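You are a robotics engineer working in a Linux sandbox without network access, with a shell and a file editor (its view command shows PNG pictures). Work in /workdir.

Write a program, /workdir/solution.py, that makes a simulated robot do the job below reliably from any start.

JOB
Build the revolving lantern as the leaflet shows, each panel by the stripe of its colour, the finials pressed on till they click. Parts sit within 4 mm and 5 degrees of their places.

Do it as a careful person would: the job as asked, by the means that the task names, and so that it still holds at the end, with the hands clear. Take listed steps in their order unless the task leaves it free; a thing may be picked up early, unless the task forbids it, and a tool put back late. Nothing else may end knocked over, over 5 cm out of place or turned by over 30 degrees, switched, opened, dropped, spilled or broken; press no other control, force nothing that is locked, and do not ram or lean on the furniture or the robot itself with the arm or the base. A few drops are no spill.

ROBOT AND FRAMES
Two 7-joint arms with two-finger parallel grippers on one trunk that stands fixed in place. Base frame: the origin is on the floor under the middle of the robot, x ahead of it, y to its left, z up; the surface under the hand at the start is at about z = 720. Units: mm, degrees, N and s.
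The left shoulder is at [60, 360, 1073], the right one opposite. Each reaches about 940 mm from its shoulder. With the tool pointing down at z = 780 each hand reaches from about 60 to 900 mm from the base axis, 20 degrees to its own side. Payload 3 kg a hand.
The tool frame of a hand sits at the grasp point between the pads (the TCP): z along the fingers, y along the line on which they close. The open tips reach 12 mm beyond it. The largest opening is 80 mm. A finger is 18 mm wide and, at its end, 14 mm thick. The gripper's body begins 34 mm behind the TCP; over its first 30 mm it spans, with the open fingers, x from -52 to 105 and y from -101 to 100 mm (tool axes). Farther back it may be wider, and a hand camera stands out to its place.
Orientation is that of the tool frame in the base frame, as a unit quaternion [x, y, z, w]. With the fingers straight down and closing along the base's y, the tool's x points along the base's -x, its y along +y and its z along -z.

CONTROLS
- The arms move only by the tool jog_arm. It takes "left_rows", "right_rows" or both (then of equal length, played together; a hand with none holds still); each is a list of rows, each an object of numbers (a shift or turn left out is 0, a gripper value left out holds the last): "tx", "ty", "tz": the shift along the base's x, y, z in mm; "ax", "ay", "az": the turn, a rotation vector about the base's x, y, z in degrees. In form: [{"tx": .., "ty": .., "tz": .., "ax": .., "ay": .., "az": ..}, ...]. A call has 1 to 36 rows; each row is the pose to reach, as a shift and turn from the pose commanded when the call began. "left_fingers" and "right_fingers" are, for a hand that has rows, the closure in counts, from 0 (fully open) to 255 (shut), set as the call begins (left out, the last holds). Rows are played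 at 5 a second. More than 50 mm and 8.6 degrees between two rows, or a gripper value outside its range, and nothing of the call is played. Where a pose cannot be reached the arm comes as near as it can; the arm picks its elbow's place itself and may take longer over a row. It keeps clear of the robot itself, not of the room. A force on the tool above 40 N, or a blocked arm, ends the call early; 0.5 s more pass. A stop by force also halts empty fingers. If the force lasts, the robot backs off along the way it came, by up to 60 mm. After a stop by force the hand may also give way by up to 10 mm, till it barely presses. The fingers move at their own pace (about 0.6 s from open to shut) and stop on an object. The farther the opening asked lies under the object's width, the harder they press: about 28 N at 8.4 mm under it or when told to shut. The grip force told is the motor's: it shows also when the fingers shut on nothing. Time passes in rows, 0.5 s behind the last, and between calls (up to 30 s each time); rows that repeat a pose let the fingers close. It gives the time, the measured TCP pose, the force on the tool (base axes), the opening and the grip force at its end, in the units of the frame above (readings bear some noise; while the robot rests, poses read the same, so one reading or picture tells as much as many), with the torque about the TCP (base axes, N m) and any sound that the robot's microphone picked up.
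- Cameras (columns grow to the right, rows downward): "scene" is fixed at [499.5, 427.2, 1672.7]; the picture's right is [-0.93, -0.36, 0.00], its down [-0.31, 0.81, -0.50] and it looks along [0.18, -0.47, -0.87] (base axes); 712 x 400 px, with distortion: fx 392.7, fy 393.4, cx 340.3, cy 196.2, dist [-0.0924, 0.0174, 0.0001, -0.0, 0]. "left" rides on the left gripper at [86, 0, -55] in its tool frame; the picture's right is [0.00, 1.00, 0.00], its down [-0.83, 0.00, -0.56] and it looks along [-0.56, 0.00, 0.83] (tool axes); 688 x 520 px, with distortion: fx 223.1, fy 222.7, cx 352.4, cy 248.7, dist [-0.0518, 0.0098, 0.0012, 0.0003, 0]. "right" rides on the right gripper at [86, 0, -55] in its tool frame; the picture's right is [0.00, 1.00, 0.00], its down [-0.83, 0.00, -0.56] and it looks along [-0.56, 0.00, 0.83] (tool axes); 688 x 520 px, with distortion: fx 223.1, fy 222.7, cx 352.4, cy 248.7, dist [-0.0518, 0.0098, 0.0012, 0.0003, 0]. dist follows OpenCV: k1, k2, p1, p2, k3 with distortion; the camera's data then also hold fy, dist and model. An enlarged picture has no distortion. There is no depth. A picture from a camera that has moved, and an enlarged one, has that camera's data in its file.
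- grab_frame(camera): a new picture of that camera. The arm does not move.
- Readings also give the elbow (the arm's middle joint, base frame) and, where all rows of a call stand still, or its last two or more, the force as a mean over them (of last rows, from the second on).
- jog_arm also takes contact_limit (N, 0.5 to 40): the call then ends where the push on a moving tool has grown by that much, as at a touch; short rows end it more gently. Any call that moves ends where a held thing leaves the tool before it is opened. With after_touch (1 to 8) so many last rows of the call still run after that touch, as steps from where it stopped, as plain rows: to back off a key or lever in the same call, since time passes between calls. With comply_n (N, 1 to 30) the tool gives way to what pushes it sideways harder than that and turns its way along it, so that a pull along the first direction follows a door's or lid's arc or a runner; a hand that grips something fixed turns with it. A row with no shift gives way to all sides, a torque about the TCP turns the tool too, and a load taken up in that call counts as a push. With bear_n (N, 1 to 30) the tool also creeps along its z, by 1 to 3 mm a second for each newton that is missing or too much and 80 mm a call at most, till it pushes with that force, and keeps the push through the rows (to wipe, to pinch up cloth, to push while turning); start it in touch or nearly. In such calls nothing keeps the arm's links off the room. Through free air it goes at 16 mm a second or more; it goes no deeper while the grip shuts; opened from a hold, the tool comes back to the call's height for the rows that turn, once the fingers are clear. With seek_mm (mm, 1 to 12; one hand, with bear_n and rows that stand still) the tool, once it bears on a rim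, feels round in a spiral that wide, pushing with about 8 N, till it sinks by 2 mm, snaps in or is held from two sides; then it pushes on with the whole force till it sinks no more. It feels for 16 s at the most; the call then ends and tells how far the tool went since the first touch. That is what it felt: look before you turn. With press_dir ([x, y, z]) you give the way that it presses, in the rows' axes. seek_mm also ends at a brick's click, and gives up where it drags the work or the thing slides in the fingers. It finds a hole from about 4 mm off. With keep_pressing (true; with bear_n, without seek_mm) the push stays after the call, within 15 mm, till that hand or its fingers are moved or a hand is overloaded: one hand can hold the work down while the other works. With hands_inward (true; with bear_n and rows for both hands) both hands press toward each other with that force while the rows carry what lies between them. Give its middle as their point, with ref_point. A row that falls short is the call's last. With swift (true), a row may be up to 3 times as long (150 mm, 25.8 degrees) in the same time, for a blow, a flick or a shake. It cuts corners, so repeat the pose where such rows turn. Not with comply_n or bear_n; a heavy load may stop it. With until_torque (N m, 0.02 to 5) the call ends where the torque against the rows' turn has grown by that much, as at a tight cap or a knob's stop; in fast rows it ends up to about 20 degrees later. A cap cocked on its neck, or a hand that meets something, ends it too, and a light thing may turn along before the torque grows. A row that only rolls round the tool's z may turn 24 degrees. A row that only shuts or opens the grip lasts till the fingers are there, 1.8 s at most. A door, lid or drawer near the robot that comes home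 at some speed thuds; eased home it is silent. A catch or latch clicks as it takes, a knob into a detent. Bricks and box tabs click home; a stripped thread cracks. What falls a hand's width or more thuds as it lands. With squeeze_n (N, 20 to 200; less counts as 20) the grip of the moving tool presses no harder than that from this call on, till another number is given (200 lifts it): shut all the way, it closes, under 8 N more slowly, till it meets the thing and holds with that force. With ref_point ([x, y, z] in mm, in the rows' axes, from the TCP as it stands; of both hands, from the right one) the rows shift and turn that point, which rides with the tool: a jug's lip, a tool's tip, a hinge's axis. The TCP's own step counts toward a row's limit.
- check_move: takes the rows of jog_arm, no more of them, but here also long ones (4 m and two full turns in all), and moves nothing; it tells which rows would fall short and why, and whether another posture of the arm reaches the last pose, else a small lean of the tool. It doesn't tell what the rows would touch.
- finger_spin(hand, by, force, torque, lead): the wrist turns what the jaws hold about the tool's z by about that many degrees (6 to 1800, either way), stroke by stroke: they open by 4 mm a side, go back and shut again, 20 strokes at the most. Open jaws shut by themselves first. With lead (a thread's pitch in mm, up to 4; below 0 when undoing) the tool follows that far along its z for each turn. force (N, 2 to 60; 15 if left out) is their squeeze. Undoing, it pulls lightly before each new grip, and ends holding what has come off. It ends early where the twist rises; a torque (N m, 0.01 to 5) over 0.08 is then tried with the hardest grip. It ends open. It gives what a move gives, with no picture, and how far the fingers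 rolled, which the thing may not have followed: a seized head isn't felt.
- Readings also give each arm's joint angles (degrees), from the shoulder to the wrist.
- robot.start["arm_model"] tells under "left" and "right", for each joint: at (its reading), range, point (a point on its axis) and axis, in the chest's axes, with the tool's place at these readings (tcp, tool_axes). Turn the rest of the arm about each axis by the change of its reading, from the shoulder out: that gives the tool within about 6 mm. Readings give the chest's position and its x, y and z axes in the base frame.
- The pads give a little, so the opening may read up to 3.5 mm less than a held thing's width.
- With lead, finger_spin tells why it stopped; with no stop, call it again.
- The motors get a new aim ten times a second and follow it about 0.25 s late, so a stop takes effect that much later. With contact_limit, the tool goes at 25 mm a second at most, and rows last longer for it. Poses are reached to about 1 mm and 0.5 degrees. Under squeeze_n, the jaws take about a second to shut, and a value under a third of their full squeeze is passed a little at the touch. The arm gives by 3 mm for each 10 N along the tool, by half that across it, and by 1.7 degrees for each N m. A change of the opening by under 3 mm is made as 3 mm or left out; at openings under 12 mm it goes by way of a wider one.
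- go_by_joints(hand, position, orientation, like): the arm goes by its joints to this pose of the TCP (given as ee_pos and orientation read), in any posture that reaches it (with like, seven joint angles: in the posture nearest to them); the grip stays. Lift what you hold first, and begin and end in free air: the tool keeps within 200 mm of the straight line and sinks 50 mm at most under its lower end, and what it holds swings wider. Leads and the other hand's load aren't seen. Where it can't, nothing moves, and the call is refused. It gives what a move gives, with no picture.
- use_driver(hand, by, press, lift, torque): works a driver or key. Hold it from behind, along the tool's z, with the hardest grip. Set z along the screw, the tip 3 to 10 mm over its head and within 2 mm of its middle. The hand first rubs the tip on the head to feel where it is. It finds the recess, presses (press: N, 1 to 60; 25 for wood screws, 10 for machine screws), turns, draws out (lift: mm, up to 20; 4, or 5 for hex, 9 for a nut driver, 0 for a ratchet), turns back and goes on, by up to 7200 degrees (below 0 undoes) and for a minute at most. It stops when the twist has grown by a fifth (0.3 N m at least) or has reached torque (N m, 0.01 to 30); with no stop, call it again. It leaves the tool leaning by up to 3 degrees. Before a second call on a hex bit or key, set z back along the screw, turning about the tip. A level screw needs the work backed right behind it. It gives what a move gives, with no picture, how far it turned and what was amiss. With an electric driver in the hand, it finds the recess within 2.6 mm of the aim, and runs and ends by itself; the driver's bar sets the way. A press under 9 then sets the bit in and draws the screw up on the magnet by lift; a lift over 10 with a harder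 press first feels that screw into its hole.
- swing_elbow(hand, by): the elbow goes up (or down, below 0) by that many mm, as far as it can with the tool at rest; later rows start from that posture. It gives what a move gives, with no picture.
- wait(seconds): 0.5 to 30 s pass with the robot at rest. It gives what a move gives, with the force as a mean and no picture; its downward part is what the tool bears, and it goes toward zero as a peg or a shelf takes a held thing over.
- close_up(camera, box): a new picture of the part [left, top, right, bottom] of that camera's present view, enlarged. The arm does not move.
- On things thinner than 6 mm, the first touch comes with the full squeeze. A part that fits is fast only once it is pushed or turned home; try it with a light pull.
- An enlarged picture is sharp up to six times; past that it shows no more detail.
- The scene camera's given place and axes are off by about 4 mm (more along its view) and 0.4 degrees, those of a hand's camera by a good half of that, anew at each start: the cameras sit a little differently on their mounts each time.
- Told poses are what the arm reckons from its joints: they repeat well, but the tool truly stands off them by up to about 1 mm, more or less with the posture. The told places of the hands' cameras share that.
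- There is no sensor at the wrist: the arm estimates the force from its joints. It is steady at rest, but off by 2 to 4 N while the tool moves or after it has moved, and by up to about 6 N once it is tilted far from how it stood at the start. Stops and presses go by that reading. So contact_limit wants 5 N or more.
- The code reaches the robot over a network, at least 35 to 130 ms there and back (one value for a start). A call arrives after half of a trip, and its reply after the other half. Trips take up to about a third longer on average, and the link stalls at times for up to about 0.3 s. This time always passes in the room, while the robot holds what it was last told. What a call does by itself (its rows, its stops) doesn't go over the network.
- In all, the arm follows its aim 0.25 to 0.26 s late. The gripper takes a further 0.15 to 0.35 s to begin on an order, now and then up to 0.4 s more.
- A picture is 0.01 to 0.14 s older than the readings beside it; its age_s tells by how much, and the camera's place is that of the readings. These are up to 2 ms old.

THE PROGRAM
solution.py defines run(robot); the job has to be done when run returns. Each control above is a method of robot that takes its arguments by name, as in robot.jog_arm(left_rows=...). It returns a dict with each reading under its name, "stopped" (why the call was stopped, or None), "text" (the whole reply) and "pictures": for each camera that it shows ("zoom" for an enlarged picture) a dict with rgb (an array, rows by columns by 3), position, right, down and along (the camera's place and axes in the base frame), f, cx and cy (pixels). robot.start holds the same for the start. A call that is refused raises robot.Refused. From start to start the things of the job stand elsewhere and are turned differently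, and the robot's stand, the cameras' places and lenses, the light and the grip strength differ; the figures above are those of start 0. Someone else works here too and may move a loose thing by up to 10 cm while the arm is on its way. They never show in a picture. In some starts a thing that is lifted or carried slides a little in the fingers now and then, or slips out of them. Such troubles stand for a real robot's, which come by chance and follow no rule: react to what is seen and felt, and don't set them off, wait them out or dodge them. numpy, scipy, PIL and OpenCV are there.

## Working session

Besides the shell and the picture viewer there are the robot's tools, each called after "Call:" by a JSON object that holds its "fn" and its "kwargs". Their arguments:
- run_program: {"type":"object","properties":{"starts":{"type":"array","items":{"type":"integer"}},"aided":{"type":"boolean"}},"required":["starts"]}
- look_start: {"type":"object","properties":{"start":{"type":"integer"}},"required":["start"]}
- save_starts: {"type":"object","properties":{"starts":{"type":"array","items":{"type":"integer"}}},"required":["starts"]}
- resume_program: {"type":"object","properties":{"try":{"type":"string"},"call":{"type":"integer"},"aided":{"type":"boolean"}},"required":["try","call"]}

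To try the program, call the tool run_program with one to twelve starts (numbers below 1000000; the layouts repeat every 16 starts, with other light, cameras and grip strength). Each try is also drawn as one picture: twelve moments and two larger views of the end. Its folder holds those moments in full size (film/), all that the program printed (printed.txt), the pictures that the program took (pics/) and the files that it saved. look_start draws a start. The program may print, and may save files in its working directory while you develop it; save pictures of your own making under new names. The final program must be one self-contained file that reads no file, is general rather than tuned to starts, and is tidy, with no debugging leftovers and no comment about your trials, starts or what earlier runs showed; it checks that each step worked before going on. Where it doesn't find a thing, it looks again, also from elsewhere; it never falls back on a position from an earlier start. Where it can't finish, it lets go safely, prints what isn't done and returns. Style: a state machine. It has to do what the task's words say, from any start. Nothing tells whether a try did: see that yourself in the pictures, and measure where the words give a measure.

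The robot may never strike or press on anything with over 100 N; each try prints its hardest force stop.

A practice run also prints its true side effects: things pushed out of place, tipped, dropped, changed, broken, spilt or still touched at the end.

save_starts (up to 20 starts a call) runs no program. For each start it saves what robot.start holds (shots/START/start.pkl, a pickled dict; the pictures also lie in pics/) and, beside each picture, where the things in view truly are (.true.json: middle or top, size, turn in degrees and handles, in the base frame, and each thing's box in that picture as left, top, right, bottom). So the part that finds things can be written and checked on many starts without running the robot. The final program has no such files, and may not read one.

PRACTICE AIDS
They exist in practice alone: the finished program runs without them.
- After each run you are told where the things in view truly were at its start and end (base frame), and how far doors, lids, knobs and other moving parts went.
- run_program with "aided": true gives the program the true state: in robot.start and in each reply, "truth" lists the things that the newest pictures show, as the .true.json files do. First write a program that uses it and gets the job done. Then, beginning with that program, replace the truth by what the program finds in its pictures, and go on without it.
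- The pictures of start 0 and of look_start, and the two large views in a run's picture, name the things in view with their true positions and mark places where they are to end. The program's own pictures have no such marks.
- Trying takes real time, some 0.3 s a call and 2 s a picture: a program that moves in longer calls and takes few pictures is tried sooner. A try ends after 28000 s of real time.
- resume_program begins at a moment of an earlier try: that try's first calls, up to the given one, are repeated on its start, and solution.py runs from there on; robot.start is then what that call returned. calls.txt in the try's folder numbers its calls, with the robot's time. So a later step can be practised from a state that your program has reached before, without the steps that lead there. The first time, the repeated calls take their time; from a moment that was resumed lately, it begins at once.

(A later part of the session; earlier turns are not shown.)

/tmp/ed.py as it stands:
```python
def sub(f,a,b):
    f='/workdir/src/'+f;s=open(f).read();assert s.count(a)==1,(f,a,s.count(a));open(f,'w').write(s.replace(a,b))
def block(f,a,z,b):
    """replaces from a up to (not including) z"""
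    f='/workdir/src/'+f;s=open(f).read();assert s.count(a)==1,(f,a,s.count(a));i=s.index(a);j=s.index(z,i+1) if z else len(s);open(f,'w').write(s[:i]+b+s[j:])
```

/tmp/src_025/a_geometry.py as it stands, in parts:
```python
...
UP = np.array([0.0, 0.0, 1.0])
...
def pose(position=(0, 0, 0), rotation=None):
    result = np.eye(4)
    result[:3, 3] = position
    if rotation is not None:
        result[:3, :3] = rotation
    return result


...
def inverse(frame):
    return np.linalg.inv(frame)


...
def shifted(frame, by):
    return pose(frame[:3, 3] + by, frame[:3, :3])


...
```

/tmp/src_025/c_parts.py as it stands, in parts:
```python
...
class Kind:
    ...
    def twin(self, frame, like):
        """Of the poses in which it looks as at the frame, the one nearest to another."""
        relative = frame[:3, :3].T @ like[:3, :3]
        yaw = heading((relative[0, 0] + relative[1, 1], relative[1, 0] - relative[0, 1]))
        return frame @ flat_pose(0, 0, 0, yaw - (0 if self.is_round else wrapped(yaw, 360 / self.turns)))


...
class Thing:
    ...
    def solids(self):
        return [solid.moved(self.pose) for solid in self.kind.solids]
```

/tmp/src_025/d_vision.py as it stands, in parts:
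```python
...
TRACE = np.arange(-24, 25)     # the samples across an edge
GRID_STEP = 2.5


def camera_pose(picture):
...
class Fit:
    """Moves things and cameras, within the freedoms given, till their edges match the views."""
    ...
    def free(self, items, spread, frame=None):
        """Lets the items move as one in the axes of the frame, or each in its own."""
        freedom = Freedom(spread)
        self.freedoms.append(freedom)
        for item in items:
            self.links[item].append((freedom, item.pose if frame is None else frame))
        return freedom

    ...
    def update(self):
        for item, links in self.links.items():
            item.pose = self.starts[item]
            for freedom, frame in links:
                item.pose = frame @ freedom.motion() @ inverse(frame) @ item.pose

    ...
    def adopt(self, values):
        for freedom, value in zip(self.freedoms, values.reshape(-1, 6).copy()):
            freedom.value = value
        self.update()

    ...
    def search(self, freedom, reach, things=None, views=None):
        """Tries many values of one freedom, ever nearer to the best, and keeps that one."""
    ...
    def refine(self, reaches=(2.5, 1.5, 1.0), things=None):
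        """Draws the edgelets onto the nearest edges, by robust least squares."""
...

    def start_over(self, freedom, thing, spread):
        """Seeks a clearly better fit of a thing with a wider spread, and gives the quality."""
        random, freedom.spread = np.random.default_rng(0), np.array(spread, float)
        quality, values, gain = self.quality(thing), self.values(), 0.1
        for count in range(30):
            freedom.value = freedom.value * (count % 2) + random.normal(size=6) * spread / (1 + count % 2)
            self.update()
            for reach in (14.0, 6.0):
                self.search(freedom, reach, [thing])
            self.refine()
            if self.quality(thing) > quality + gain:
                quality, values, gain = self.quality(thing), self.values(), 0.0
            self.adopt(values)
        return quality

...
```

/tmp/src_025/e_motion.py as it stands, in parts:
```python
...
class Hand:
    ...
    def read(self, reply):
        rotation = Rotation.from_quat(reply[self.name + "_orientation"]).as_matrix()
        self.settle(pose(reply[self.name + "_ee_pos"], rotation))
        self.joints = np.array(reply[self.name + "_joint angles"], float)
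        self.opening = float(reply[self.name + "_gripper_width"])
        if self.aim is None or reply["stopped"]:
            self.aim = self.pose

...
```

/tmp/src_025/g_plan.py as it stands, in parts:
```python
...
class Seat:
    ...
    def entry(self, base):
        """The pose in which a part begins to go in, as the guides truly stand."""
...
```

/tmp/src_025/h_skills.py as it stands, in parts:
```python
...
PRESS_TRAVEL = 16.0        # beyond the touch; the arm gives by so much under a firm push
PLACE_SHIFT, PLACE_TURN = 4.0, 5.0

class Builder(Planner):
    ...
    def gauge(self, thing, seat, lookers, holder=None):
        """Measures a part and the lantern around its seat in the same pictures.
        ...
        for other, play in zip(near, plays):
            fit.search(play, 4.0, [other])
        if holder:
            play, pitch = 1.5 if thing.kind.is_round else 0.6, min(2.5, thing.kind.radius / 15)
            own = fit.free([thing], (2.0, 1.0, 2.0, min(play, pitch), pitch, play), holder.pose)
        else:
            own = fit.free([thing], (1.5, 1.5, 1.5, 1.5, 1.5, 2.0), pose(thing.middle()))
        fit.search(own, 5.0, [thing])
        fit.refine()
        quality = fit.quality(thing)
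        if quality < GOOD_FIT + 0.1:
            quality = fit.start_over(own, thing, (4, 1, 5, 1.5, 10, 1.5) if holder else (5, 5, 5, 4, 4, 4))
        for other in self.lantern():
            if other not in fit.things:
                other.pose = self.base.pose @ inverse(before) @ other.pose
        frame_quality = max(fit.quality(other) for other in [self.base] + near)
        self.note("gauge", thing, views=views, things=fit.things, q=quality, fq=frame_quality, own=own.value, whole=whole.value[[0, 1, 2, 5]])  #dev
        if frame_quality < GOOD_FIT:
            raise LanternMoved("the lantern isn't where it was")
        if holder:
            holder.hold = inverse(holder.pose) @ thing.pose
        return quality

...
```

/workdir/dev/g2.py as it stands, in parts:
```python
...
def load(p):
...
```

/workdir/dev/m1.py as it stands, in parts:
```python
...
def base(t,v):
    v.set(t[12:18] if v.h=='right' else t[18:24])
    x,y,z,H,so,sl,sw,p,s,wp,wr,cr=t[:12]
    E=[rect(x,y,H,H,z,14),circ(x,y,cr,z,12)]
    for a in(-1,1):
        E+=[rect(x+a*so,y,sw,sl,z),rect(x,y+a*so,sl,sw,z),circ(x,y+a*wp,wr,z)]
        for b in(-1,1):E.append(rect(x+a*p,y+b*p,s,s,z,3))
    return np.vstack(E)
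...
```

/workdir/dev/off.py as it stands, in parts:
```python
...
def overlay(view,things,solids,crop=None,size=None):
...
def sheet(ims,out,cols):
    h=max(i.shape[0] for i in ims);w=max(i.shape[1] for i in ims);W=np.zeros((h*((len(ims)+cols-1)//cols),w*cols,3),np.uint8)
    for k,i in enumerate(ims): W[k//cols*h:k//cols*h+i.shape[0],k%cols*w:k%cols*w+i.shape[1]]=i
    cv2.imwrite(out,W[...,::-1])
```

```bash
cd /workdir && cp -r src /tmp/src_025b && python - <<'E'
exec(open('/workdir/dev/ed.py').read())
sub('d_vision.py','''    def start_over(self, freedom, thing, spread):''','''    def try_lower(self, freedom, thing, most):
        """Tries a thing lower down by so much at most, and keeps it there if it fits clearly better."""
        drop = self.free([thing], (0, 0, 20, 0, 0, 0), np.eye(4))
        quality, values, trials = self.quality(thing), self.values(), []
        for by in np.arange(3.0, most + 1.5, 3.0):
            drop.value[2] = -by
            self.update()
            self.search(freedom, 3.0, [thing])
            trials.append((self.quality(thing), self.values()))
            self.adopt(values)
        if trials:
            self.adopt(max(trials, key=lambda trial: trial[0])[1])
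            self.refine()
            self.tried = (self.quality(thing) - quality, drop.value[2], self.values()[-12:-6][2])  #dev
            if self.quality(thing) < quality + CLEAR_GAIN:
                self.adopt(values)
        drop.spread[2] = 20.0 if drop.value[2] else 1e-3

    def start_over(self, freedom, thing, spread):''')
sub('d_vision.py','GRID_STEP = 2.5\n','GRID_STEP = 2.5\nCLEAR_GAIN = 0.03              # in the quality of a fit\n')
sub('h_skills.py','''        fit.refine()
        quality = fit.quality(thing)
''','''        fit.refine()
        z0 = thing.pose[2, 3]  #dev
        fit.try_lower(own, thing, min(MOST_SLIDE, thing.pose[2, 3] - (self.base.pose @ seat.local)[2, 3]))
        self.tried = getattr(fit, "tried", (0, 0, 0)) + (thing.pose[2, 3] - z0,)  #dev
        quality = fit.quality(thing)
''')
sub('h_skills.py','PLACE_SHIFT, PLACE_TURN','MOST_SLIDE = 27.0          # of a part in the fingers, or in its seat once it is let go\nPLACE_SHIFT, PLACE_TURN')
E
cat dev/off.py; cat > dev/g3.py <<'E'
# python dev/g3.py FILES : the gain of try_lower on saved inputs
exec(open('/workdir/dev/g2.py').read().split("if __name__")[0])
for p in sys.argv[1:]:
    J,t,seat,V,holder,D=load(p);t0=time.time()
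    try:q=J.gauge(t,seat,[v.hand for v in V],holder)
    except Trouble as e:print(p[-19:-4],e);continue
    print(p[-19:-4],t.kind.name[:6],'held' if holder else 'free','q%.2f gain %.3f drop %.1f own %.1f dz %.1f'%(q,*J.tried),'over seat %.1f'%(t.pose[2,3]-(J.base.pose@seat.local)[2,3]),'t%.1f'%(time.time()-t0),flush=True)
E
ls /tmp/gauge | cut -c1-12 | sort | uniq -c
python dev/g3.py /tmp/gauge/025_start57* > /tmp/o1 2>&1 & python dev/g3.py /tmp/gauge/025_start67* > /tmp/o2 2>&1; wait; cat /tmp/o1 /tmp/o2
```

```text
import os;os.environ['OMP_NUM_THREADS']=os.environ['OPENBLAS_NUM_THREADS']='1'
import pickle,json,glob,sys,time
exec(compile(''.join(open(f).read() for f in sorted(glob.glob('/workdir/src/*.py'))),'all','exec'))
np.set_printoptions(suppress=True,precision=1,linewidth=200)
def truth(s):
    T={}
    for f in glob.glob(f'/workdir/shots/{s%16}/pics/*.true.json'):
        for t in json.load(open(f))['things']: T[(t['name'],tuple(t['centre']))]=t
    return list(T.values())
class Fake:
    class Refused(Exception): pass
    def __init__(s,start): s.start=start
def load(run):
    st,D=pickle.load(open(f'/workdir/runs/{run}/D.pkl','rb'));S=Scene(Fake(st));V=[]
    for d in D:
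        for h in S.hands:h.read(d['state'])
        h=S.left if d['hand']=='left' else S.right
        V.append(View(d['pic'],h,h.gripper(h.pose)+S.other(h).solids()))
    return S,V
def overlay(view,things,solids,crop=None,size=None):
    im=view.rgb.copy();k=1;o=np.zeros(2)
    if crop is not None:
        px=view.project(crop.skin())[0];c=(px.min(0)+px.max(0))/2;half=max((px.max(0)-px.min(0)).max()*.65,20);k=size/2/half;o=c-half
        im=cv2.warpAffine(im,np.array([[k,0,-o[0]*k],[0,k,-o[1]*k]]),(size,size),flags=cv2.INTER_CUBIC)
    for t in things:
        if t.kind.edges is None:continue
        tr=Trace(view,t,solids,1.0)
        if not tr.count:continue
        off,cl=tr.match(1.0);g=cl*np.exp(-.5*off**2/(.35**2+tr.grain**2))
        for p,q in zip((view.project(tr.points)[0]-o)*k,g): cv2.circle(im,(int(p[0]*16),int(p[1]*16)),18,(0,255,0) if q>.4 else (0,80,255),-1,cv2.LINE_AA,4)
    return im
def sheet(ims,out,cols):
    h=max(i.shape[0] for i in ims);w=max(i.shape[1] for i in ims);W=np.zeros((h*((len(ims)+cols-1)//cols),w*cols,3),np.uint8)
    for k,i in enumerate(ims): W[k//cols*h:k//cols*h+i.shape[0],k%cols*w:k%cols*w+i.shape[1]]=i
    cv2.imwrite(out,W[...,::-1])
     29 022_start45_
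    102 022_start55_
     27 025_start57_
     42 025_start67_
025_start57_098 tea li held q0.51 gain -0.000 drop 0.3 own -0.0 dz 0.0 over seat 18.0 t1.9
025_start57_101 tea li held q0.50 gain -0.003 drop 0.1 own -0.0 dz 0.0 over seat 12.7 t1.9
025_start57_107 tea li held q0.56 gain 0.000 drop 0.0 own 0.0 dz 0.0 over seat 1.2 t0.1
025_start57_112 tea li free q0.80 gain 0.000 drop 0.0 own 0.0 dz 0.0 over seat -0.1 t0.1
025_start57_123 tea li held q0.43 gain 0.003 drop 1.7 own -0.4 dz 0.0 over seat 20.0 t1.8
025_start57_127 tea li held q0.44 gain -0.001 drop -0.1 own 0.0 dz 0.0 over seat 12.2 t1.9
025_start57_133 tea li held q0.66 gain -0.000 drop 0.5 own 0.1 dz 0.0 over seat 1.7 t0.2
025_start57_138 tea li free q0.77 gain 0.000 drop 0.0 own 0.0 dz 0.0 over seat 0.2 t0.1
025_start57_149 spindl held q0.63 gain 0.004 drop -0.1 own 0.5 dz 0.0 over seat 34.5 t0.3
025_start57_152 spindl held q0.63 gain 0.001 drop -0.2 own 0.0 dz 0.0 over seat 26.7 t0.3
025_start57_158 spindl held q0.63 gain 0.002 drop -6.3 own 0.2 dz 0.0 over seat 16.0 t0.2
025_start57_164 spindl free q0.73 gain 0.000 drop 0.0 own 0.0 dz 0.0 over seat 0.1 t0.1
025_start57_269 carous held q0.66 gain -0.002 drop -1.6 own 1.2 dz 0.0 over seat 62.9 t0.3
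025_start57_272 carous held q0.67 gain 0.002 drop -0.4 own -0.1 dz 0.0 over seat 59.1 t0.3
025_start57_278 carous held q0.65 gain -0.006 drop 0.8 own -0.2 dz 0.0 over seat 48.6 t0.3
025_start57_284 carous free q0.65 gain 0.000 drop 0.0 own 0.0 dz 0.0 over seat 0.6 t0.1
025_start57_288 carous free q0.68 gain 0.000 drop 0.0 own 0.0 dz 0.0 over seat 0.9 t0.1
025_start57_299 carous held q0.63 gain 0.010 drop 0.6 own 0.0 dz 0.0 over seat 65.4 t0.3
025_start57_302 carous held q0.62 gain -0.008 drop -0.3 own 0.0 dz 0.0 over seat 59.4 t0.3
025_start57_308 carous held q0.61 gain -0.002 drop 0.3 own -0.0 dz 0.0 over seat 48.5 t0.3
025_start57_314 carous free q0.71 gain 0.000 drop 0.0 own 0.0 dz 0.0 over seat -0.0 t0.1
025_start57_337 post held q0.79 gain 0.211 drop -14.5 own -0.6 dz -16.7 over seat 20.3 t0.3
025_start57_341 post held q0.77 gain 0.166 drop -11.1 own 0.1 dz -11.9 over seat 23.3 t0.3
025_start57_348 post held q0.77 gain 0.131 drop -13.3 own 0.1 dz -12.3 over seat 1.0 t0.2
025_start57_352 post held q0.79 gain 0.122 drop -12.3 own 0.0 dz -12.3 over seat 1.9 t0.2
025_start57_357 post held q0.76 gain 0.103 drop -11.7 own -0.0 dz -12.5 over seat 0.5 t0.2
025_start57_362 post held q0.75 gain 0.097 drop -12.2 own -0.0 dz -12.2 over seat 0.5 t0.2
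025_start67_246 carous held q0.68 gain 0.025 drop -8.8 own 0.1 dz 0.0 over seat 57.2 t0.3
025_start67_249 carous held q0.69 gain 0.005 drop -0.9 own 0.1 dz 0.0 over seat 58.5 t0.3
025_start67_255 carous held q0.69 gain -0.000 drop -0.1 own 0.0 dz 0.0 over seat 48.2 t0.3
025_start67_261 carous free q0.75 gain 0.000 drop 0.0 own 0.0 dz 0.0 over seat -0.1 t0.1
025_start67_272 post held q0.79 gain -0.001 drop 0.1 own -0.3 dz 0.0 over seat 33.5 t0.3
025_start67_275 post held q0.81 gain 0.001 drop 0.1 own -0.2 dz 0.0 over seat 26.5 t0.3
025_start67_281 post held q0.81 gain 0.001 drop -0.0 own 0.1 dz 0.0 over seat 14.3 t0.2
025_start67_287 post free q0.82 gain 0.000 drop 0.0 own 0.0 dz 0.0 over seat 0.3 t0.1
025_start67_298 post held q0.77 gain 0.008 drop -1.0 own -0.1 dz 0.0 over seat 33.0 t0.3
025_start67_301 post held q0.75 gain 0.011 drop -0.1 own 0.1 dz 0.0 over seat 26.2 t0.4
025_start67_307 post held q0.74 gain -0.006 drop -2.2 own 0.1 dz 0.0 over seat 16.8 t0.3
025_start67_313 post free q0.85 gain 0.000 drop 0.0 own 0.0 dz 0.0 over seat 0.1 t0.1
025_start67_325 post held q0.76 gain -0.046 drop -1.4 own 0.0 dz 0.0 over seat 32.9 t0.3
025_start67_328 post held q0.76 gain 0.001 drop -0.8 own 0.0 dz 0.0 over seat 25.5 t0.3
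025_start67_334 post held q0.79 gain -0.015 drop -1.8 own 0.0 dz 0.0 over seat 14.5 t0.3
025_start67_340 post free q0.82 gain 0.000 drop 0.0 own 0.0 dz 0.0 over seat 0.2 t0.1
025_start67_351 post held q0.74 gain -0.001 drop 0.8 own -0.7 dz 0.0 over seat 33.6 t0.4
025_start67_354 post held q0.80 gain -0.002 drop 0.0 own 0.0 dz 0.0 over seat 26.6 t0.4
025_start67_360 post held q0.80 gain -0.001 drop 0.1 own 0.1 dz 0.0 over seat 15.2 t0.3
025_start67_366 post free q0.79 gain 0.000 drop 0.0 own 0.0 dz 0.0 over seat -0.1 t0.1
025_start67_379 red pa held q0.77 gain -0.001 drop 2.5 own -0.0 dz 0.0 over seat 150.0 t0.4
025_start67_383 red pa held q0.74 gain 0.001 drop 0.2 own 0.3 dz 0.0 over seat 127.0 t0.4
025_start67_389 red pa held q0.72 gain -0.001 drop 0.1 own 0.1 dz 0.0 over seat 114.9 t0.5
025_start67_395 red pa free q0.70 gain 0.126 drop -12.5 own -0.1 dz -11.9 over seat -2.6 t0.4
025_start67_400 red pa free q0.75 gain 0.220 drop -4.3 own -0.0 dz -2.2 over seat -1.1 t4.4
025_start67_412 yellow held q0.71 gain 0.002 drop 2.3 own -0.0 dz 0.0 over seat 150.8 t0.5
025_start67_416 yellow held q0.69 gain -0.003 drop 1.5 own -0.1 dz 0.0 over seat 129.6 t0.5
025_start67_422 yellow held q0.67 gain 0.046 drop -1.2 own 0.0 dz -0.7 over seat 115.6 t0.5
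025_start67_428 yellow free q0.72 gain 0.000 drop 0.0 own 0.0 dz 0.0 over seat 1.2 t0.2
025_start67_431 yellow free q0.66 gain -0.000 drop -3.2 own -0.0 dz 0.0 over seat 1.8 t0.3
025_start67_442 yellow held q0.71 gain -0.001 drop -0.8 own 0.5 dz 0.0 over seat 146.7 t0.6
025_start67_446 yellow held q0.68 gain -0.002 drop 0.3 own -0.0 dz 0.0 over seat 126.5 t0.5
025_start67_452 yellow held q0.68 gain 0.002 drop -0.1 own 0.0 dz 0.0 over seat 114.9 t0.5
025_start67_458 yellow free q0.67 gain 0.000 drop 0.0 own 0.0 dz 0.0 over seat -2.2 t0.2
025_start67_495 yellow held q0.72 gain -0.000 drop -0.3 own -0.0 dz 0.0 over seat 148.1 t0.3
025_start67_499 yellow held q0.74 gain 0.001 drop -0.5 own 0.0 dz 0.0 over seat 126.1 t0.4
025_start67_505 yellow held q0.74 gain -0.001 drop -0.4 own 0.0 dz 0.0 over seat 114.6 t0.4
025_start67_511 yellow free q0.67 gain 0.000 drop 0.0 own 0.0 dz 0.0 over seat 3.7 t4.5
025_start67_523 red pa held q0.71 gain -0.005 drop 1.6 own -0.0 dz 0.0 over seat 150.0 t0.4
025_start67_527 red pa held q0.70 gain 0.006 drop 0.5 own -0.0 dz 0.0 over seat 126.3 t0.4
025_start67_533 red pa held q0.68 gain -0.004 drop -0.7 own 0.0 dz 0.0 over seat 114.3 t0.4
025_start67_539 red pa free q0.70 gain -0.001 drop 1.9 own 0.0 dz 0.0 over seat 2.4 t0.4
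```

```bash
cd /workdir && grep -n "def panel" -A32 src/c_parts.py | head -80; python - <<'E'
import sys
exec(open('/workdir/dev/g2.py').read().split("if __name__")[0])
ims=[]
for p in ['/tmp/gauge/025_start67_511.pkl','/tmp/gauge/025_start67_539.pkl']:
    J,t,seat,V,holder,D=load(p);J.gauge(t,seat,[v.hand for v in V],holder)
    ims+=[overlay(v,[t],J.solids(),t,700) for v in V]
    z=t.pose.copy();fit=Fit(V,[t],J.solids(t))
sheet(ims,'/workdir/a.png',2)
E
```

```text
(no output)
```

View /workdir/a.png

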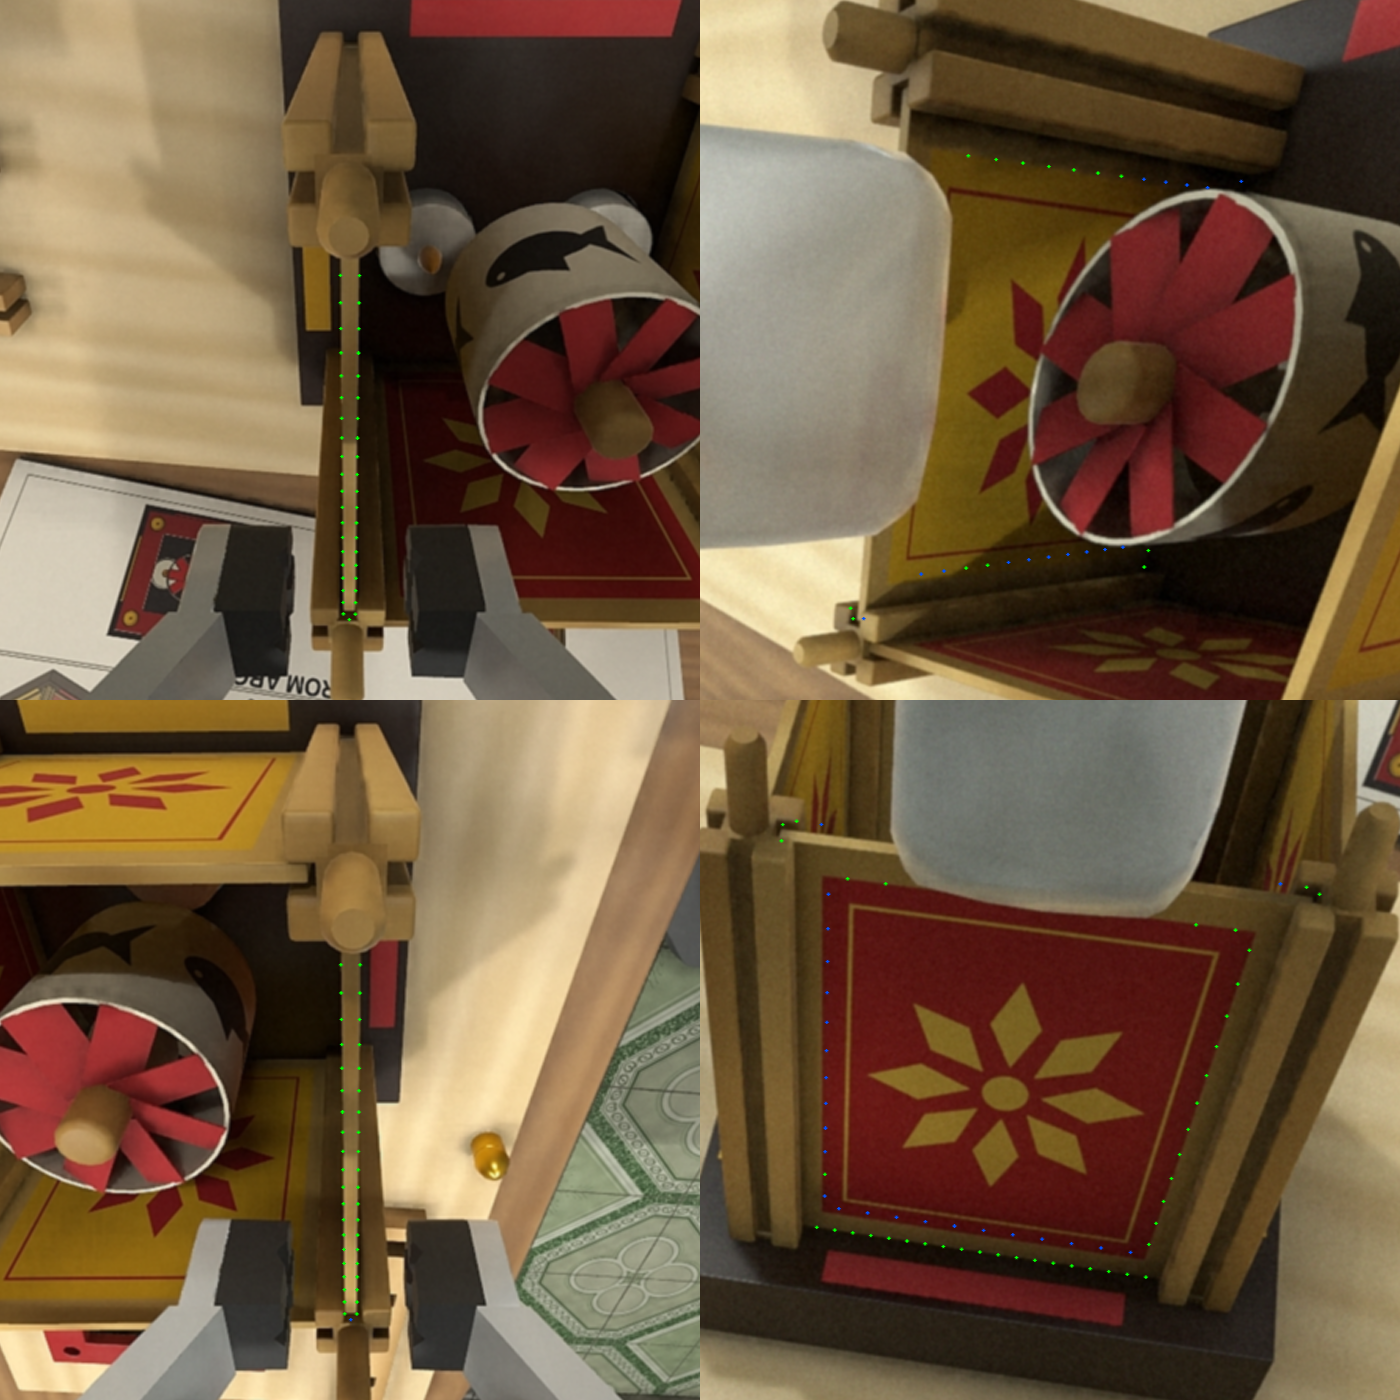

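```bash
cd /workdir && python - <<'E'
exec(open('/workdir/dev/ed.py').read())
block('d_vision.py','    def try_lower(self','    def start_over(self','''    def try_from(self, freedom, thing, frames, gain):
        """Fits a thing anew from other poses, and keeps the best if its quality gains so much."""
        def outcome(handicap=0.0):
            return self.quality(thing) - handicap, self.starts[thing], self.values()

        def adopt_best(outcomes):
            _, self.starts[thing], values = max(outcomes, key=lambda entry: entry[0])
            self.adopt(values)

        before, trials = outcome(), []
        for frame in frames:
            freedom.value = np.zeros(6)
            self.update()
            self.starts[thing] = self.starts[thing] @ inverse(thing.pose) @ frame
            self.update()
            self.search(freedom, 3.0, [thing])
            trials.append(outcome())
        if trials:
            adopt_best(trials)
            self.refine()
            self.tried = self.quality(thing) - before[0]  #dev
            adopt_best([before, outcome(gain)])

''')
sub('d_vision.py','CLEAR_GAIN = 0.03              # in the quality of a fit\n','')
block('h_skills.py','        z0 = thing.pose[2, 3]  #dev','        quality = fit.quality(thing)\n        if quality < GOOD','''        z0 = thing.pose[2, 3]  #dev
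        place = seat.kind.twin(self.base.pose @ seat.local, thing.pose)
        slides = np.arange(3.0, min(MOST_SLIDE, thing.pose[2, 3] - place[2, 3] + 1.5), 3.0)
        fit.try_from(own, thing, [shifted(thing.pose, -slide * UP) for slide in slides], 0.04)
        g1 = getattr(fit, "tried", 0)  #dev
        fit.try_from(own, thing, [place] * (holder is None), -0.01)
        self.tried = (g1, getattr(fit, "tried", 0), thing.pose[2, 3] - z0)  #dev
''')
sub('h_skills.py','MOST_SLIDE = 27.0 ','MOST_SLIDE = 28.0 ')
sub('h_skills.py','whole=whole.value[[0, 1, 2, 5]])  #dev','whole=whole.value[[0, 1, 2, 5]], slid=float(self.tried[2]))  #dev')
E
sed -i "s/gain %.3f drop %.1f own %.1f dz %.1f/gain %.3f nominal %.3f dz %.1f/; s/'t%.1f'%(time.time()-t0)/'misfit %.1f %.1f'%J.misfit(seat,t)/" dev/g3.py
python dev/g3.py /tmp/gauge/025_start57* /tmp/gauge/025_start67* /tmp/gauge/022_start45* > /tmp/o1 2>&1 & python dev/g3.py /tmp/gauge/022_start55* > /tmp/o2 2>&1; wait; cat /tmp/o1 /tmp/o2 | awk '/free/ || !/dz 0.0/'
```

```text
025_start57_112 tea li free q0.80 gain 0.000 nominal -0.005 dz 0.0 over seat -0.1 misfit 0.8 0.3
025_start57_138 tea li free q0.78 gain 0.000 nominal 0.001 dz 0.0 over seat 0.2 misfit 1.0 0.7
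025_start57_164 spindl free q0.72 gain 0.000 nominal -0.004 dz -0.0 over seat 0.0 misfit 0.7 0.1
025_start57_284 carous free q0.67 gain 0.000 nominal 0.013 dz -0.0 over seat 0.5 misfit 1.5 5.9
025_start57_288 carous free q0.70 gain 0.000 nominal 0.019 dz -0.2 over seat 0.7 misfit 1.0 7.2
025_start57_314 carous free q0.71 gain 0.000 nominal 0.001 dz 0.0 over seat 0.0 misfit 0.9 0.2
025_start57_337 post held q0.79 gain 0.218 nominal 0.218 dz -16.7 over seat 20.3 misfit 20.5 3.2
025_start57_341 post held q0.78 gain 0.172 nominal 0.172 dz -11.7 over seat 23.3 misfit 23.5 2.9
025_start57_348 post held q0.78 gain 0.136 nominal 0.136 dz -12.5 over seat 0.8 misfit 1.1 2.6
025_start57_352 post held q0.79 gain 0.126 nominal 0.126 dz -12.2 over seat 2.0 misfit 2.2 3.2
025_start57_357 post held q0.77 gain 0.111 nominal 0.111 dz -12.5 over seat 0.5 misfit 1.2 2.9
025_start57_362 post held q0.75 gain 0.090 nominal 0.090 dz -12.2 over seat 0.6 misfit 1.2 2.4
025_start67_261 carous free q0.74 gain 0.000 nominal -0.008 dz -0.0 over seat -0.1 misfit 0.7 1.0
025_start67_287 post free q0.82 gain 0.000 nominal 0.002 dz -0.0 over seat 0.2 misfit 0.5 0.2
025_start67_313 post free q0.85 gain 0.000 nominal -0.000 dz -0.0 over seat 0.1 misfit 0.2 2.3
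025_start67_340 post free q0.82 gain 0.000 nominal -0.005 dz -0.0 over seat 0.1 misfit 0.2 2.1
025_start67_366 post free q0.79 gain 0.000 nominal 0.001 dz -0.1 over seat -0.1 misfit 0.3 0.2
025_start67_395 red pa free q0.58 gain -0.011 nominal 0.012 dz -9.1 over seat 0.0 misfit 0.8 0.3
025_start67_400 red pa free q0.54 gain 0.246 nominal 0.011 dz -3.7 over seat 3.4 misfit 3.7 5.3
025_start67_428 yellow free q0.72 gain 0.000 nominal -0.293 dz 0.0 over seat 1.2 misfit 3.8 5.6
025_start67_431 yellow free q0.66 gain 0.005 nominal -0.018 dz 0.0 over seat 1.8 misfit 3.0 5.7
025_start67_458 yellow free q0.67 gain 0.000 nominal 0.002 dz 0.0 over seat -2.2 misfit 2.7 0.2
025_start67_511 yellow free q0.65 gain 0.000 nominal 0.148 dz -0.6 over seat -0.5 misfit 1.2 2.0
025_start67_539 red pa free q0.71 gain 0.001 nominal 0.003 dz -0.0 over seat 2.4 misfit 2.4 1.1
022_start45_354 red pa free q0.57 gain 0.000 nominal 0.055 dz 0.8 over seat 0.7 misfit 3.4 1.2
022_start45_382 yellow free q0.75 gain 0.013 nominal 0.002 dz 0.1 over seat 2.3 misfit 2.4 1.1
022_start45_409 yellow free q0.65 gain 0.000 nominal 0.001 dz -0.0 over seat 4.2 misfit 4.2 2.8
022_start45_437 red pa free q0.59 gain 0.000 nominal -0.001 dz 0.1 over seat -2.5 misfit 2.9 0.4
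022_start45_464 crown free q0.73 gain 0.000 nominal -0.002 dz 0.0 over seat 0.8 misfit 1.7 0.3
022_start55_287 post free q0.78 gain 0.000 nominal -0.040 dz 0.0 over seat 0.0 misfit 0.1 1.6
022_start55_313 post free q0.75 gain 0.000 nominal -0.004 dz -0.1 over seat 0.1 misfit 0.5 0.8
022_start55_341 red pa free q0.56 gain 0.000 nominal -0.027 dz 0.0 over seat -2.3 misfit 4.4 1.9
022_start55_380 yellow free q0.55 gain 0.000 nominal -0.217 dz 0.0 over seat 0.8 misfit 6.3 6.0
022_start55_384 yellow free q0.69 gain 0.000 nominal -0.116 dz 0.0 over seat -0.5 misfit 6.9 6.1
022_start55_436 yellow free q0.66 gain 0.063 nominal -0.222 dz -4.7 over seat -2.6 misfit 7.3 7.0
022_start55_439 yellow free q0.61 gain 0.000 nominal -0.127 dz 0.0 over seat -0.1 misfit 8.6 7.4
022_start55_478 yellow free q0.52 gain 0.087 nominal -0.074 dz -2.6 over seat -0.3 misfit 6.3 5.1
022_start55_481 yellow free q0.57 gain -0.008 nominal 0.013 dz -3.8 over seat -0.2 misfit 1.6 3.8
022_start55_773 yellow free q0.62 gain 0.000 nominal 0.033 dz -2.3 over seat -2.2 misfit 2.7 0.8
022_start55_800 yellow free q0.65 gain -0.156 nominal -0.080 dz 0.0 over seat 2.8 misfit 4.0 2.2
```

```bash
cd /workdir && sed -n 1,317p src/c_parts.py
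```

```text
# ----------------------------------------------------------------------------------------------
# The kinds of things. Each has its origin in the middle of its underside and z up its axis.
# ----------------------------------------------------------------------------------------------
TABLE_TOP = 720.0
BOARD_THICKNESS = 12.0
BASE_HEIGHT = 28.0
POST_OFFSET = 58.0         # from the lantern's axis to a post's, along either side
WELL_OFFSET = 31.0
WELL_DEPTH = 6.0
TENON_LENGTH = 20.0
BAR_LENGTH = 120.0         # of the grooved part of a post
PEG_LENGTH = 18.0
SPINDLE_DEPTH = 21.0       # how far the spindle's foot sinks into the base
CAROUSEL_LIFT = 44.0       # how high the carousel's rim hangs over the base
CROWN_THICKNESS = 8.0
LEAFLET_SLOPE = 65.0
ANY, DARK, WHITE, RED, YELLOW, GOLD, WOOD, PALE = range(8)
CORNERS = [(1, 1), (-1, 1), (-1, -1), (1, -1)]


def edgelets(points, tangents, first, second, outward, colour):
    """Rows that each describe a short piece of an edge.

    It shows where just one of the faces with the normals first and second is turned to the eye.
    The colour lies on the side that outward points away from."""
    return np.hstack([np.broadcast_to(column, np.shape(points))
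                      for column in (points, tangents, first, second, outward)]
                     + [np.full((len(points), 1), colour)])


def spaced(start, end, spacing):
    start, end = np.array(start, float), np.array(end, float)
    count = max(1, round(np.linalg.norm(end - start) / spacing))
    return start + np.outer((np.arange(count) + 0.5) / count, end - start)


def box_edges(solid, spacing, colour):
    rows = []
    for along in range(3):
        tangent, one, other = np.roll(solid.frame[:3, :3].T, -along, 0)
        half = np.roll(solid.half, -along)
        for a, b in CORNERS:
            middle = solid.frame[:3, 3] + a * half[1] * one + b * half[2] * other
            points = spaced(middle - half[0] * tangent, middle + half[0] * tangent, spacing)
            rows.append(edgelets(points, tangent, a * one, b * other, a * one + b * other, colour))
    return np.vstack(rows)


def lathe_edges(profile, spacing, colour, facets=48):
    """The edges of a turned body whose profile runs up its outside as (radius, height)."""
    radial, rows = circle(facets), []
    around = np.cross(UP, radial)
    profile = np.array(profile, float)
    slopes = [unit(step) for step in np.diff(profile, axis=0)]
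    normals = [radial * dh - UP * dr for dr, dh in slopes]
    before, after = (turn((0, 0, sign * 180 / facets)).T for sign in (-1, 1))
    for i, (dr, dh) in enumerate(slopes):
        if abs(dh) > 0.1:
            rows += [edgelets(radial * r + UP * h, radial * dr + UP * dh, normals[i] @ before,
                              normals[i] @ after, normals[i], colour)
                     for r, h in spaced(profile[i], profile[i + 1], spacing)]
        if i and slopes[i - 1][0] * dh > slopes[i - 1][1] * dr:
            r, h = profile[i]
            rim = edgelets(radial * r + UP * h, around, normals[i - 1], normals[i],
                           normals[i - 1] + normals[i], colour)
            rows.append(rim[::max(1, round(spacing * facets / (6.3 * r)))])
    return np.vstack(rows)


def ring_mark(middle, radius, spacing, colour, facing=UP):
    """The border of a round patch or hole in a level face."""
    radial = circle(max(8, round(6.3 * radius / spacing)))
    return edgelets(middle + radius * radial, np.cross(UP, radial), facing, 0.0, radial, colour)


def frame_mark(middle, across, along, spacing, colour, inside=True):
    """The border of a rectangle with these half sides, seen from where their product points."""
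    middle, across, along = (np.array(vector, float) for vector in (middle, across, along))
    facing = unit(np.cross(across, along))
    return np.vstack([edgelets(spaced(middle + out - side, middle + out + side, spacing),
                               unit(side), facing, 0.0, unit(out) * (1 if inside else -1), colour)
                      for out, side in ((across, along), (-across, along),
                                        (along, across), (-along, across))])


def spots(colour, xs, ys, zs):
    """Rows of a point and the colour that shows there."""
    return np.array([(x, y, z, colour) for x in xs for y in ys for z in zs], float)


def ring_spots(colour, radius, height, count=8):
    return np.c_[circle(count) * radius + UP * height, np.full(count, colour)]


class Grip:
    """A way to hold a thing: the tool's pose in the thing's frame, and what speaks against it."""

    def __init__(self, tool, width, penalty):
        self.tool, self.width, self.penalty = tool, width, penalty


def grips(width, holds, leans, rolls=(0,), penalty=0.0):
    """Grips that close along the thing's y; each hold is a point for the pads and its penalty."""
    result = []
    for (point, extra), lean, roll, spin in itertools.product(holds, leans, rolls, (0, 180)):
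        rotation = tool_rotation(0, lean, spin, roll)
        cost = penalty + extra + 0.05 * abs(lean) + 0.2 * abs(roll) + spin / 180
        if lean or not spin:
            result.append(Grip(pose(point - PAD_MIDDLE * rotation[:, 2], rotation), width, cost))
    return result


def tip_grips(width, height, leans):
    """Grips whose finger tips reach down to a height over the origin."""
    lowest = [turn((0, -lean, 0)) @ (-7 * np.sign(lean), 0, PAD_MIDDLE - FINGER_TIP) for lean in leans]
    return [grip for lean, tip in zip(leans, lowest) for grip in grips(width, [(UP * height - tip, 0)], [lean])]


class Kind:
    """What is known of a kind of thing.

    Turns tells how many turns about z leave it the same. It is sought where the colours of its
    inner spots show and those of its outer ones don't. Its rests are its poses on a level support:
    upright, and turned by each of the falls, the first of which lays it down."""

    def __init__(self, name, solids, edges=(), turns=1, inner=(), outer=(), falls=(), ways=()):
        self.name, self.solids, self.turns = name, solids, turns
        self.is_round = turns > 4
        self.edges = np.vstack(edges) if edges else None
        self.inner = np.vstack(inner) if inner else None
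        self.outer = np.vstack(outer) if outer else None
        self.grips = sorted(ways, key=lambda grip: grip.penalty)
        self.symmetries = np.array([flat_pose(0, 0, 0, 360 * i / turns) for i in range(turns)])
        self.skin = np.vstack([solid.skin(max(6.0, solid.reach / 10)) for solid in solids])
        self.middle = (self.skin.min(0) + self.skin.max(0)) / 2
        self.radius = float(np.linalg.norm(self.skin - self.middle, axis=1).max())
        self.top = UP * self.skin[:, 2].max()
        self.rests = [np.eye(4)] + [
            pose(np.r_[-(fall @ self.middle)[:2], -(self.skin @ fall[2]).min()], fall)
            for fall in map(turn, falls)]

    def twin(self, frame, like):
        """Of the poses in which it looks as at the frame, the one nearest to another."""
        relative = frame[:3, :3].T @ like[:3, :3]
        yaw = heading((relative[0, 0] + relative[1, 1], relative[1, 0] - relative[0, 1]))
        return frame @ flat_pose(0, 0, 0, yaw - (0 if self.is_round else wrapped(yaw, 360 / self.turns)))


def tilts(*angles, axis=(0, 1, 0)):
    return np.outer(angles, axis)


def make_board():
    slab = box((-162, 162), (-421, 421), (0, BOARD_THICKNESS))
    return Kind("board", [slab], [frame_mark(UP * BOARD_THICKNESS, (162, 0, 0), (0, 421, 0), 20, PALE)],
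                turns=2)


def make_leaflet():
    leaning = pose(rotation=turn((0, 90 - LEAFLET_SLOPE, 0)))
    sheet = box((0, 2), (-210, 210), (0, 297)).moved(leaning)
    backing = box((2, 40), (-210, 210), (0, 297)).moved(leaning)
    inner = spots(WHITE, [0], np.linspace(-200, 200, 9), (8, 40, 100))
    outer = np.vstack([spots(WHITE, [0], (-222, 222), (100, 150, 200)),
                       spots(WHITE, [-16], np.linspace(-200, 200, 9), [-6])])
    for rows in (inner, outer):
        rows[:, :3] = apply(leaning, rows[:, :3])
    return Kind("leaflet", [sheet, backing], [box_edges(sheet, 15, WHITE)], 1, [inner], [outer])


def make_base():
    top = BASE_HEIGHT
    block = box((-80, 80), (-80, 80), (0, top))
    edges = [box_edges(block, 8, ANY), ring_mark(UP * top, 6.3, 3, DARK)]
    inner, outer = [], []
    for side in (-1, 1):
        edges += [frame_mark((71 * side, 0, top), (5, 0, 0), (0, 40, 0), 4, RED),
                  frame_mark((0, 71 * side, top), (40, 0, 0), (0, 5, 0), 4, YELLOW)]
        along = np.linspace(-34, 34, 5)
        inner += [spots(RED, [71 * side], along, [top]), spots(YELLOW, along, [71 * side], [top])]
        outer += [spots(RED, [50 * side], along, [top]), spots(YELLOW, along, [50 * side], [top])]
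    edges += [frame_mark((POST_OFFSET * x, POST_OFFSET * y, top), (6.4, 0, 0), (0, 6.4, 0), 4, DARK)
              for x, y in CORNERS]
    ways = tip_grips(2 * WELL_OFFSET - 30, top - WELL_DEPTH, (-20, -10, 0, 10, 20))
    return Kind("base", [block], edges, 2, inner, outer, (), ways)


def make_tea_light():
    edges = [lathe_edges([(0, 0), (17.5, 0), (17.5, 17.4), (0, 17.4)], 4, WHITE),
             ring_mark(UP * 17.4, 17.5, 2.5, WHITE),
             lathe_edges([(2.4, 18), (3.5, 22), (3.6, 26), (2.7, 30.5), (1.4, 33), (0, 34)], 3, YELLOW)]
    holds = [((x, 0, h), abs(x) / 3 + abs(h - 16) / 3) for x in (0, -5, 5) for h in (16, 19)]
    ways = grips(35, holds, (-10, 0, 10, 15, 20, 25, 30, 35, 40), (0, -10, 10))
    ways += grips(35, [((x, 0, 12), 4) for x in (0, -4)], (45, 55, 65))
    ways += grips(35, [((-4, 0, 9), 4)], (90, 115, 140))
    ways += grips(7.2, [((x, 0, 30.5), 6 + abs(x) / 6) for x in (-3, -6)], (15, 20, 22.5, 25, 30))
    return Kind("tea light", [cylinder(17.5, (0, 17.4)), cylinder(3, (17.4, 33))], edges, 36,
                [ring_spots(WHITE, 12, 14)], [ring_spots(WHITE, 27, 14)],
                tilts(90, 137), ways)


def make_spindle():
    edges = [lathe_edges([(0, 0), (5.2, 0), (6, 1), (6, 46), (3.8, 46), (3.8, 112), (0.7, 118),
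                          (0, 118)], 3, WOOD)]
    heights = (34, 42, 58, 74, 90, 106)
    ways = grips(7.6, [((0, 0, 94), 0), ((-6.5, 0, 94), 6)], range(0, 71, 10))
    ways += grips(7.6, [((-6.5, 0, height), 8) for height in (62, 106)], (50, 70, 90, 110, 130))
    ways += grips(12, [((-6, 0, height), 8) for height in (36, 10)], (50, 70, 90, 110, 130))
    return Kind("spindle", [cylinder(6, (0, 46)), cylinder(3.8, (46, 113)), cylinder(1, (113, 118))],
                edges, 24, [spots(WOOD, [0], [0], heights)],
                [ring_spots(WOOD, 9, height, 4) for height in heights[2:]],
                tilts(90, 78, 102, 62, 118), ways)


def make_carousel():
    edges = [lathe_edges([(0, 0), (28.5, 0), (28.5, 54), (0, 54)], 4, ANY),
             ring_mark(UP * 54, 28.5, 4, ANY), ring_mark(UP * 67.5, 5.9, 2, WOOD),
             lathe_edges([(6.3, 58), (6.3, 67)], 2, WOOD)]
    holds = [((x, 0, h), abs(x) / 2 + (h - 66) / 2) for x in (0, -4, 4) for h in (66.5, 68, 69.5)]
    return Kind("carousel", [cylinder(28.5, (0, 54.5)), cylinder(6.3, (54.5, 68))], edges, 36,
                [ring_spots(RED, 18, 54)], [ring_spots(RED, 40, 54)], tilts(90, 152),
                grips(12.8, holds, range(-10, 81, 10)) + grips(57, [((-6, 0, 40), 10)], (60, 90, 120, 150)))


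def make_post():
    top = TENON_LENGTH + BAR_LENGTH
    bars = [box((2.5 * x, 9.5 * x), (2.5 * y, 9.5 * y), (TENON_LENGTH, top)) for x, y in CORNERS]
    tenon = box((-6, 6), (-6, 6), (0, TENON_LENGTH))
    core = box((-5, 5), (-5, 5), (TENON_LENGTH, top))
    end = top + PEG_LENGTH
    edges = [box_edges(bar, 5, WOOD) for bar in bars] + [
        box_edges(tenon, 3, WOOD), lathe_edges([(4.1, top), (4.1, end - 3), (2.45, end), (0, end)], 3, WOOD)]
    heights = (40, 80, 120, 136)
    ways = grips(19, [((0, 0, 127), 0), ((-4, 0, 127), 4)], range(0, 71, 10))
    ways += grips(19, [((-4, 0, height), 8) for height in (132, 115, 80, 45, 27)], (45, 65, 90, 115, 135))
    ways += grips(12, [((-3, 0, 9), 12)], (65, 90, 115, 135)) + grips(8.2, [((-3, 0, 150), 12)], (45, 65, 90, 115))
    return Kind("post", bars + [tenon, core, cylinder(4.1, (top, end))], edges, 4,
                [spots(WOOD, (-5, 5), (-5, 5), heights)],
                [ring_spots(WOOD, 22, height, 6) for height in heights[1:]],
                tilts(90, 81, 99, 70, 110, 55, 125), ways)


def make_panel(name, colour):
    sheet = box((-52, 52), (-1.5, 1.5), (0, 118))
    edges = [box_edges(sheet, 5, WOOD)]
    edges += [frame_mark((0, 1.5 * side, 59), (-42.5 * side, 0, 0), (0, 0, 50), 8, colour)
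              for side in (-1, 1)]
    inner = [spots(colour, (-31, 31), [0], (30, 44, 76, 92)), spots(colour, (-16, 0, 16), [0], [100])]
    outer = [spots(colour, (-60, 60), [0], (44, 76, 100)), spots(colour, (-30, 0, 30), [0], [128]),
             spots(colour, (-30, 0, 30), (-14, 14), [104])]
    holds = [((x, 0, h), abs(x) / 15 + (h - 109) / 2) for x in (0, -20, 20, 38) for h in (109, 113)]
    return Kind(name, [sheet], edges, 2, inner, outer, tilts(90, 78, 62, 45, 28, 14, axis=(1, 0, 0)),
                grips(3, holds, (0, 5, 10, 20, 30, 40)))


def make_crown():
    top = CROWN_THICKNESS
    beams = [box((-73, 73), (47, 73), (0, top)).moved(flat_pose(0, 0, 0, 90 * i)) for i in range(4)]
    edges = [box_edges(box((-73, 73), (-73, 73), (0, top)), 6, RED),
             frame_mark(UP * top, (47, 0, 0), (0, 47, 0), 6, RED, inside=False)]
    edges += [ring_mark((POST_OFFSET * x, POST_OFFSET * y, top), 5.8, 4, ANY) for x, y in CORNERS]
    along = (-40, 0, 40)
    inner = [spots(RED, along, (-60, 60), [top]), spots(RED, (-60, 60), along, [top]),
             spots(RED, (-68, 68), (-68, 68), [top])]
    outer = [spots(RED, along, (-84, 84), [top]), spots(RED, (-84, 84), along, [top]),
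             spots(RED, (-34, 34), (-34, 0, 34), [top])]
    holds = [((0, y, h), (h - 7) / 2) for y in (-60, 60) for h in (7, 11.3)]
    return Kind("crown", beams, edges, 4, inner, outer, tilts(8, 18, 32, 50),
                grips(26, holds, range(0, 41, 10)))


def make_finial():
    profile = [(0, 0), (7.5, 0), (8.1, 0.6), (8.3, 11.3), (8.7, 14.5), (8, 17), (7.1, 19), (5.8, 21),
               (3.5, 23), (1.2, 24.5), (0, 24.7)]
    holds = [((x, 0, h), abs(x) / 4 + (h - 15) / 2) for x in (0, -4.5, 4.5) for h in (15, 18)]
    ways = grips(18, holds, range(0, 91, 5))
    for skew, width in ((0, 18), (-25, 21), (25, 21), (90, 25)):
        across = pose((0, 0, 13), turn((0, -90, 0)) @ turn((0, 0, skew)))
        ways += [Grip(across @ grip.tool, width, grip.penalty)
                 for grip in grips(width, [(4 * UP, 4 + min(abs(skew), 2))], (-25, -12, 0, 12, 25))]
    return Kind("finial", [cylinder(8.1, (0, 17)), cylinder(5, (17, 22)), cylinder(1, (22, 25))],
                [lathe_edges(profile, 1.5, GOLD)], 36, [spots(YELLOW, (-3, 3), (-3, 3), (6, 14))],
                [ring_spots(YELLOW, 19, 10)], tilts(87), ways)


BOARD, LEAFLET, BASE = make_board(), make_leaflet(), make_base()
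TEA_LIGHT, SPINDLE, CAROUSEL = make_tea_light(), make_spindle(), make_carousel()
POST, CROWN, FINIAL = make_post(), make_crown(), make_finial()
RED_PANEL, YELLOW_PANEL = make_panel("red panel", RED), make_panel("yellow panel", YELLOW)
RAILS = Kind("rails", [box((-40, 40), (2 * side, 11 * side), (0, 19)) for side in (-1, 1)])
BATTENS = Kind("battens", [box((-81, 81), (28 * side, 42 * side), (0, 8)) for side in (-1, 1)])
RACK = Kind("rack", [box((-15.5, 15.5), (-25, 25), (0, 20))])
STRIPES = [box((64, 78), (-42, 42), (26, BASE_HEIGHT)).moved(flat_pose(0, 0, 0, 90 * i)) for i in range(4)]
TABLE = box((300, 1500), (-1200, 1200), (TABLE_TOP - 200, TABLE_TOP))


class Thing:
    """A thing on the table, where it was last seen or put."""

    def __init__(self, kind, frame):
        self.kind, self.pose = kind, frame
        self.views = []                # good pictures of it where it is now
        self.support = None            # the thing that it leans on
        self.is_aside = False          # whether a hand has put it where it is
        self.sunk = 0.0                # how far it has to be lifted to come free
        self.in_doubt = False          # whether it may be somewhere else

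    def middle(self):
        return apply(self.pose, self.kind.middle)

    def skin(self):
        return apply(self.pose, self.kind.skin)

    def solids(self):
        return [solid.moved(self.pose) for solid in self.kind.solids]
```

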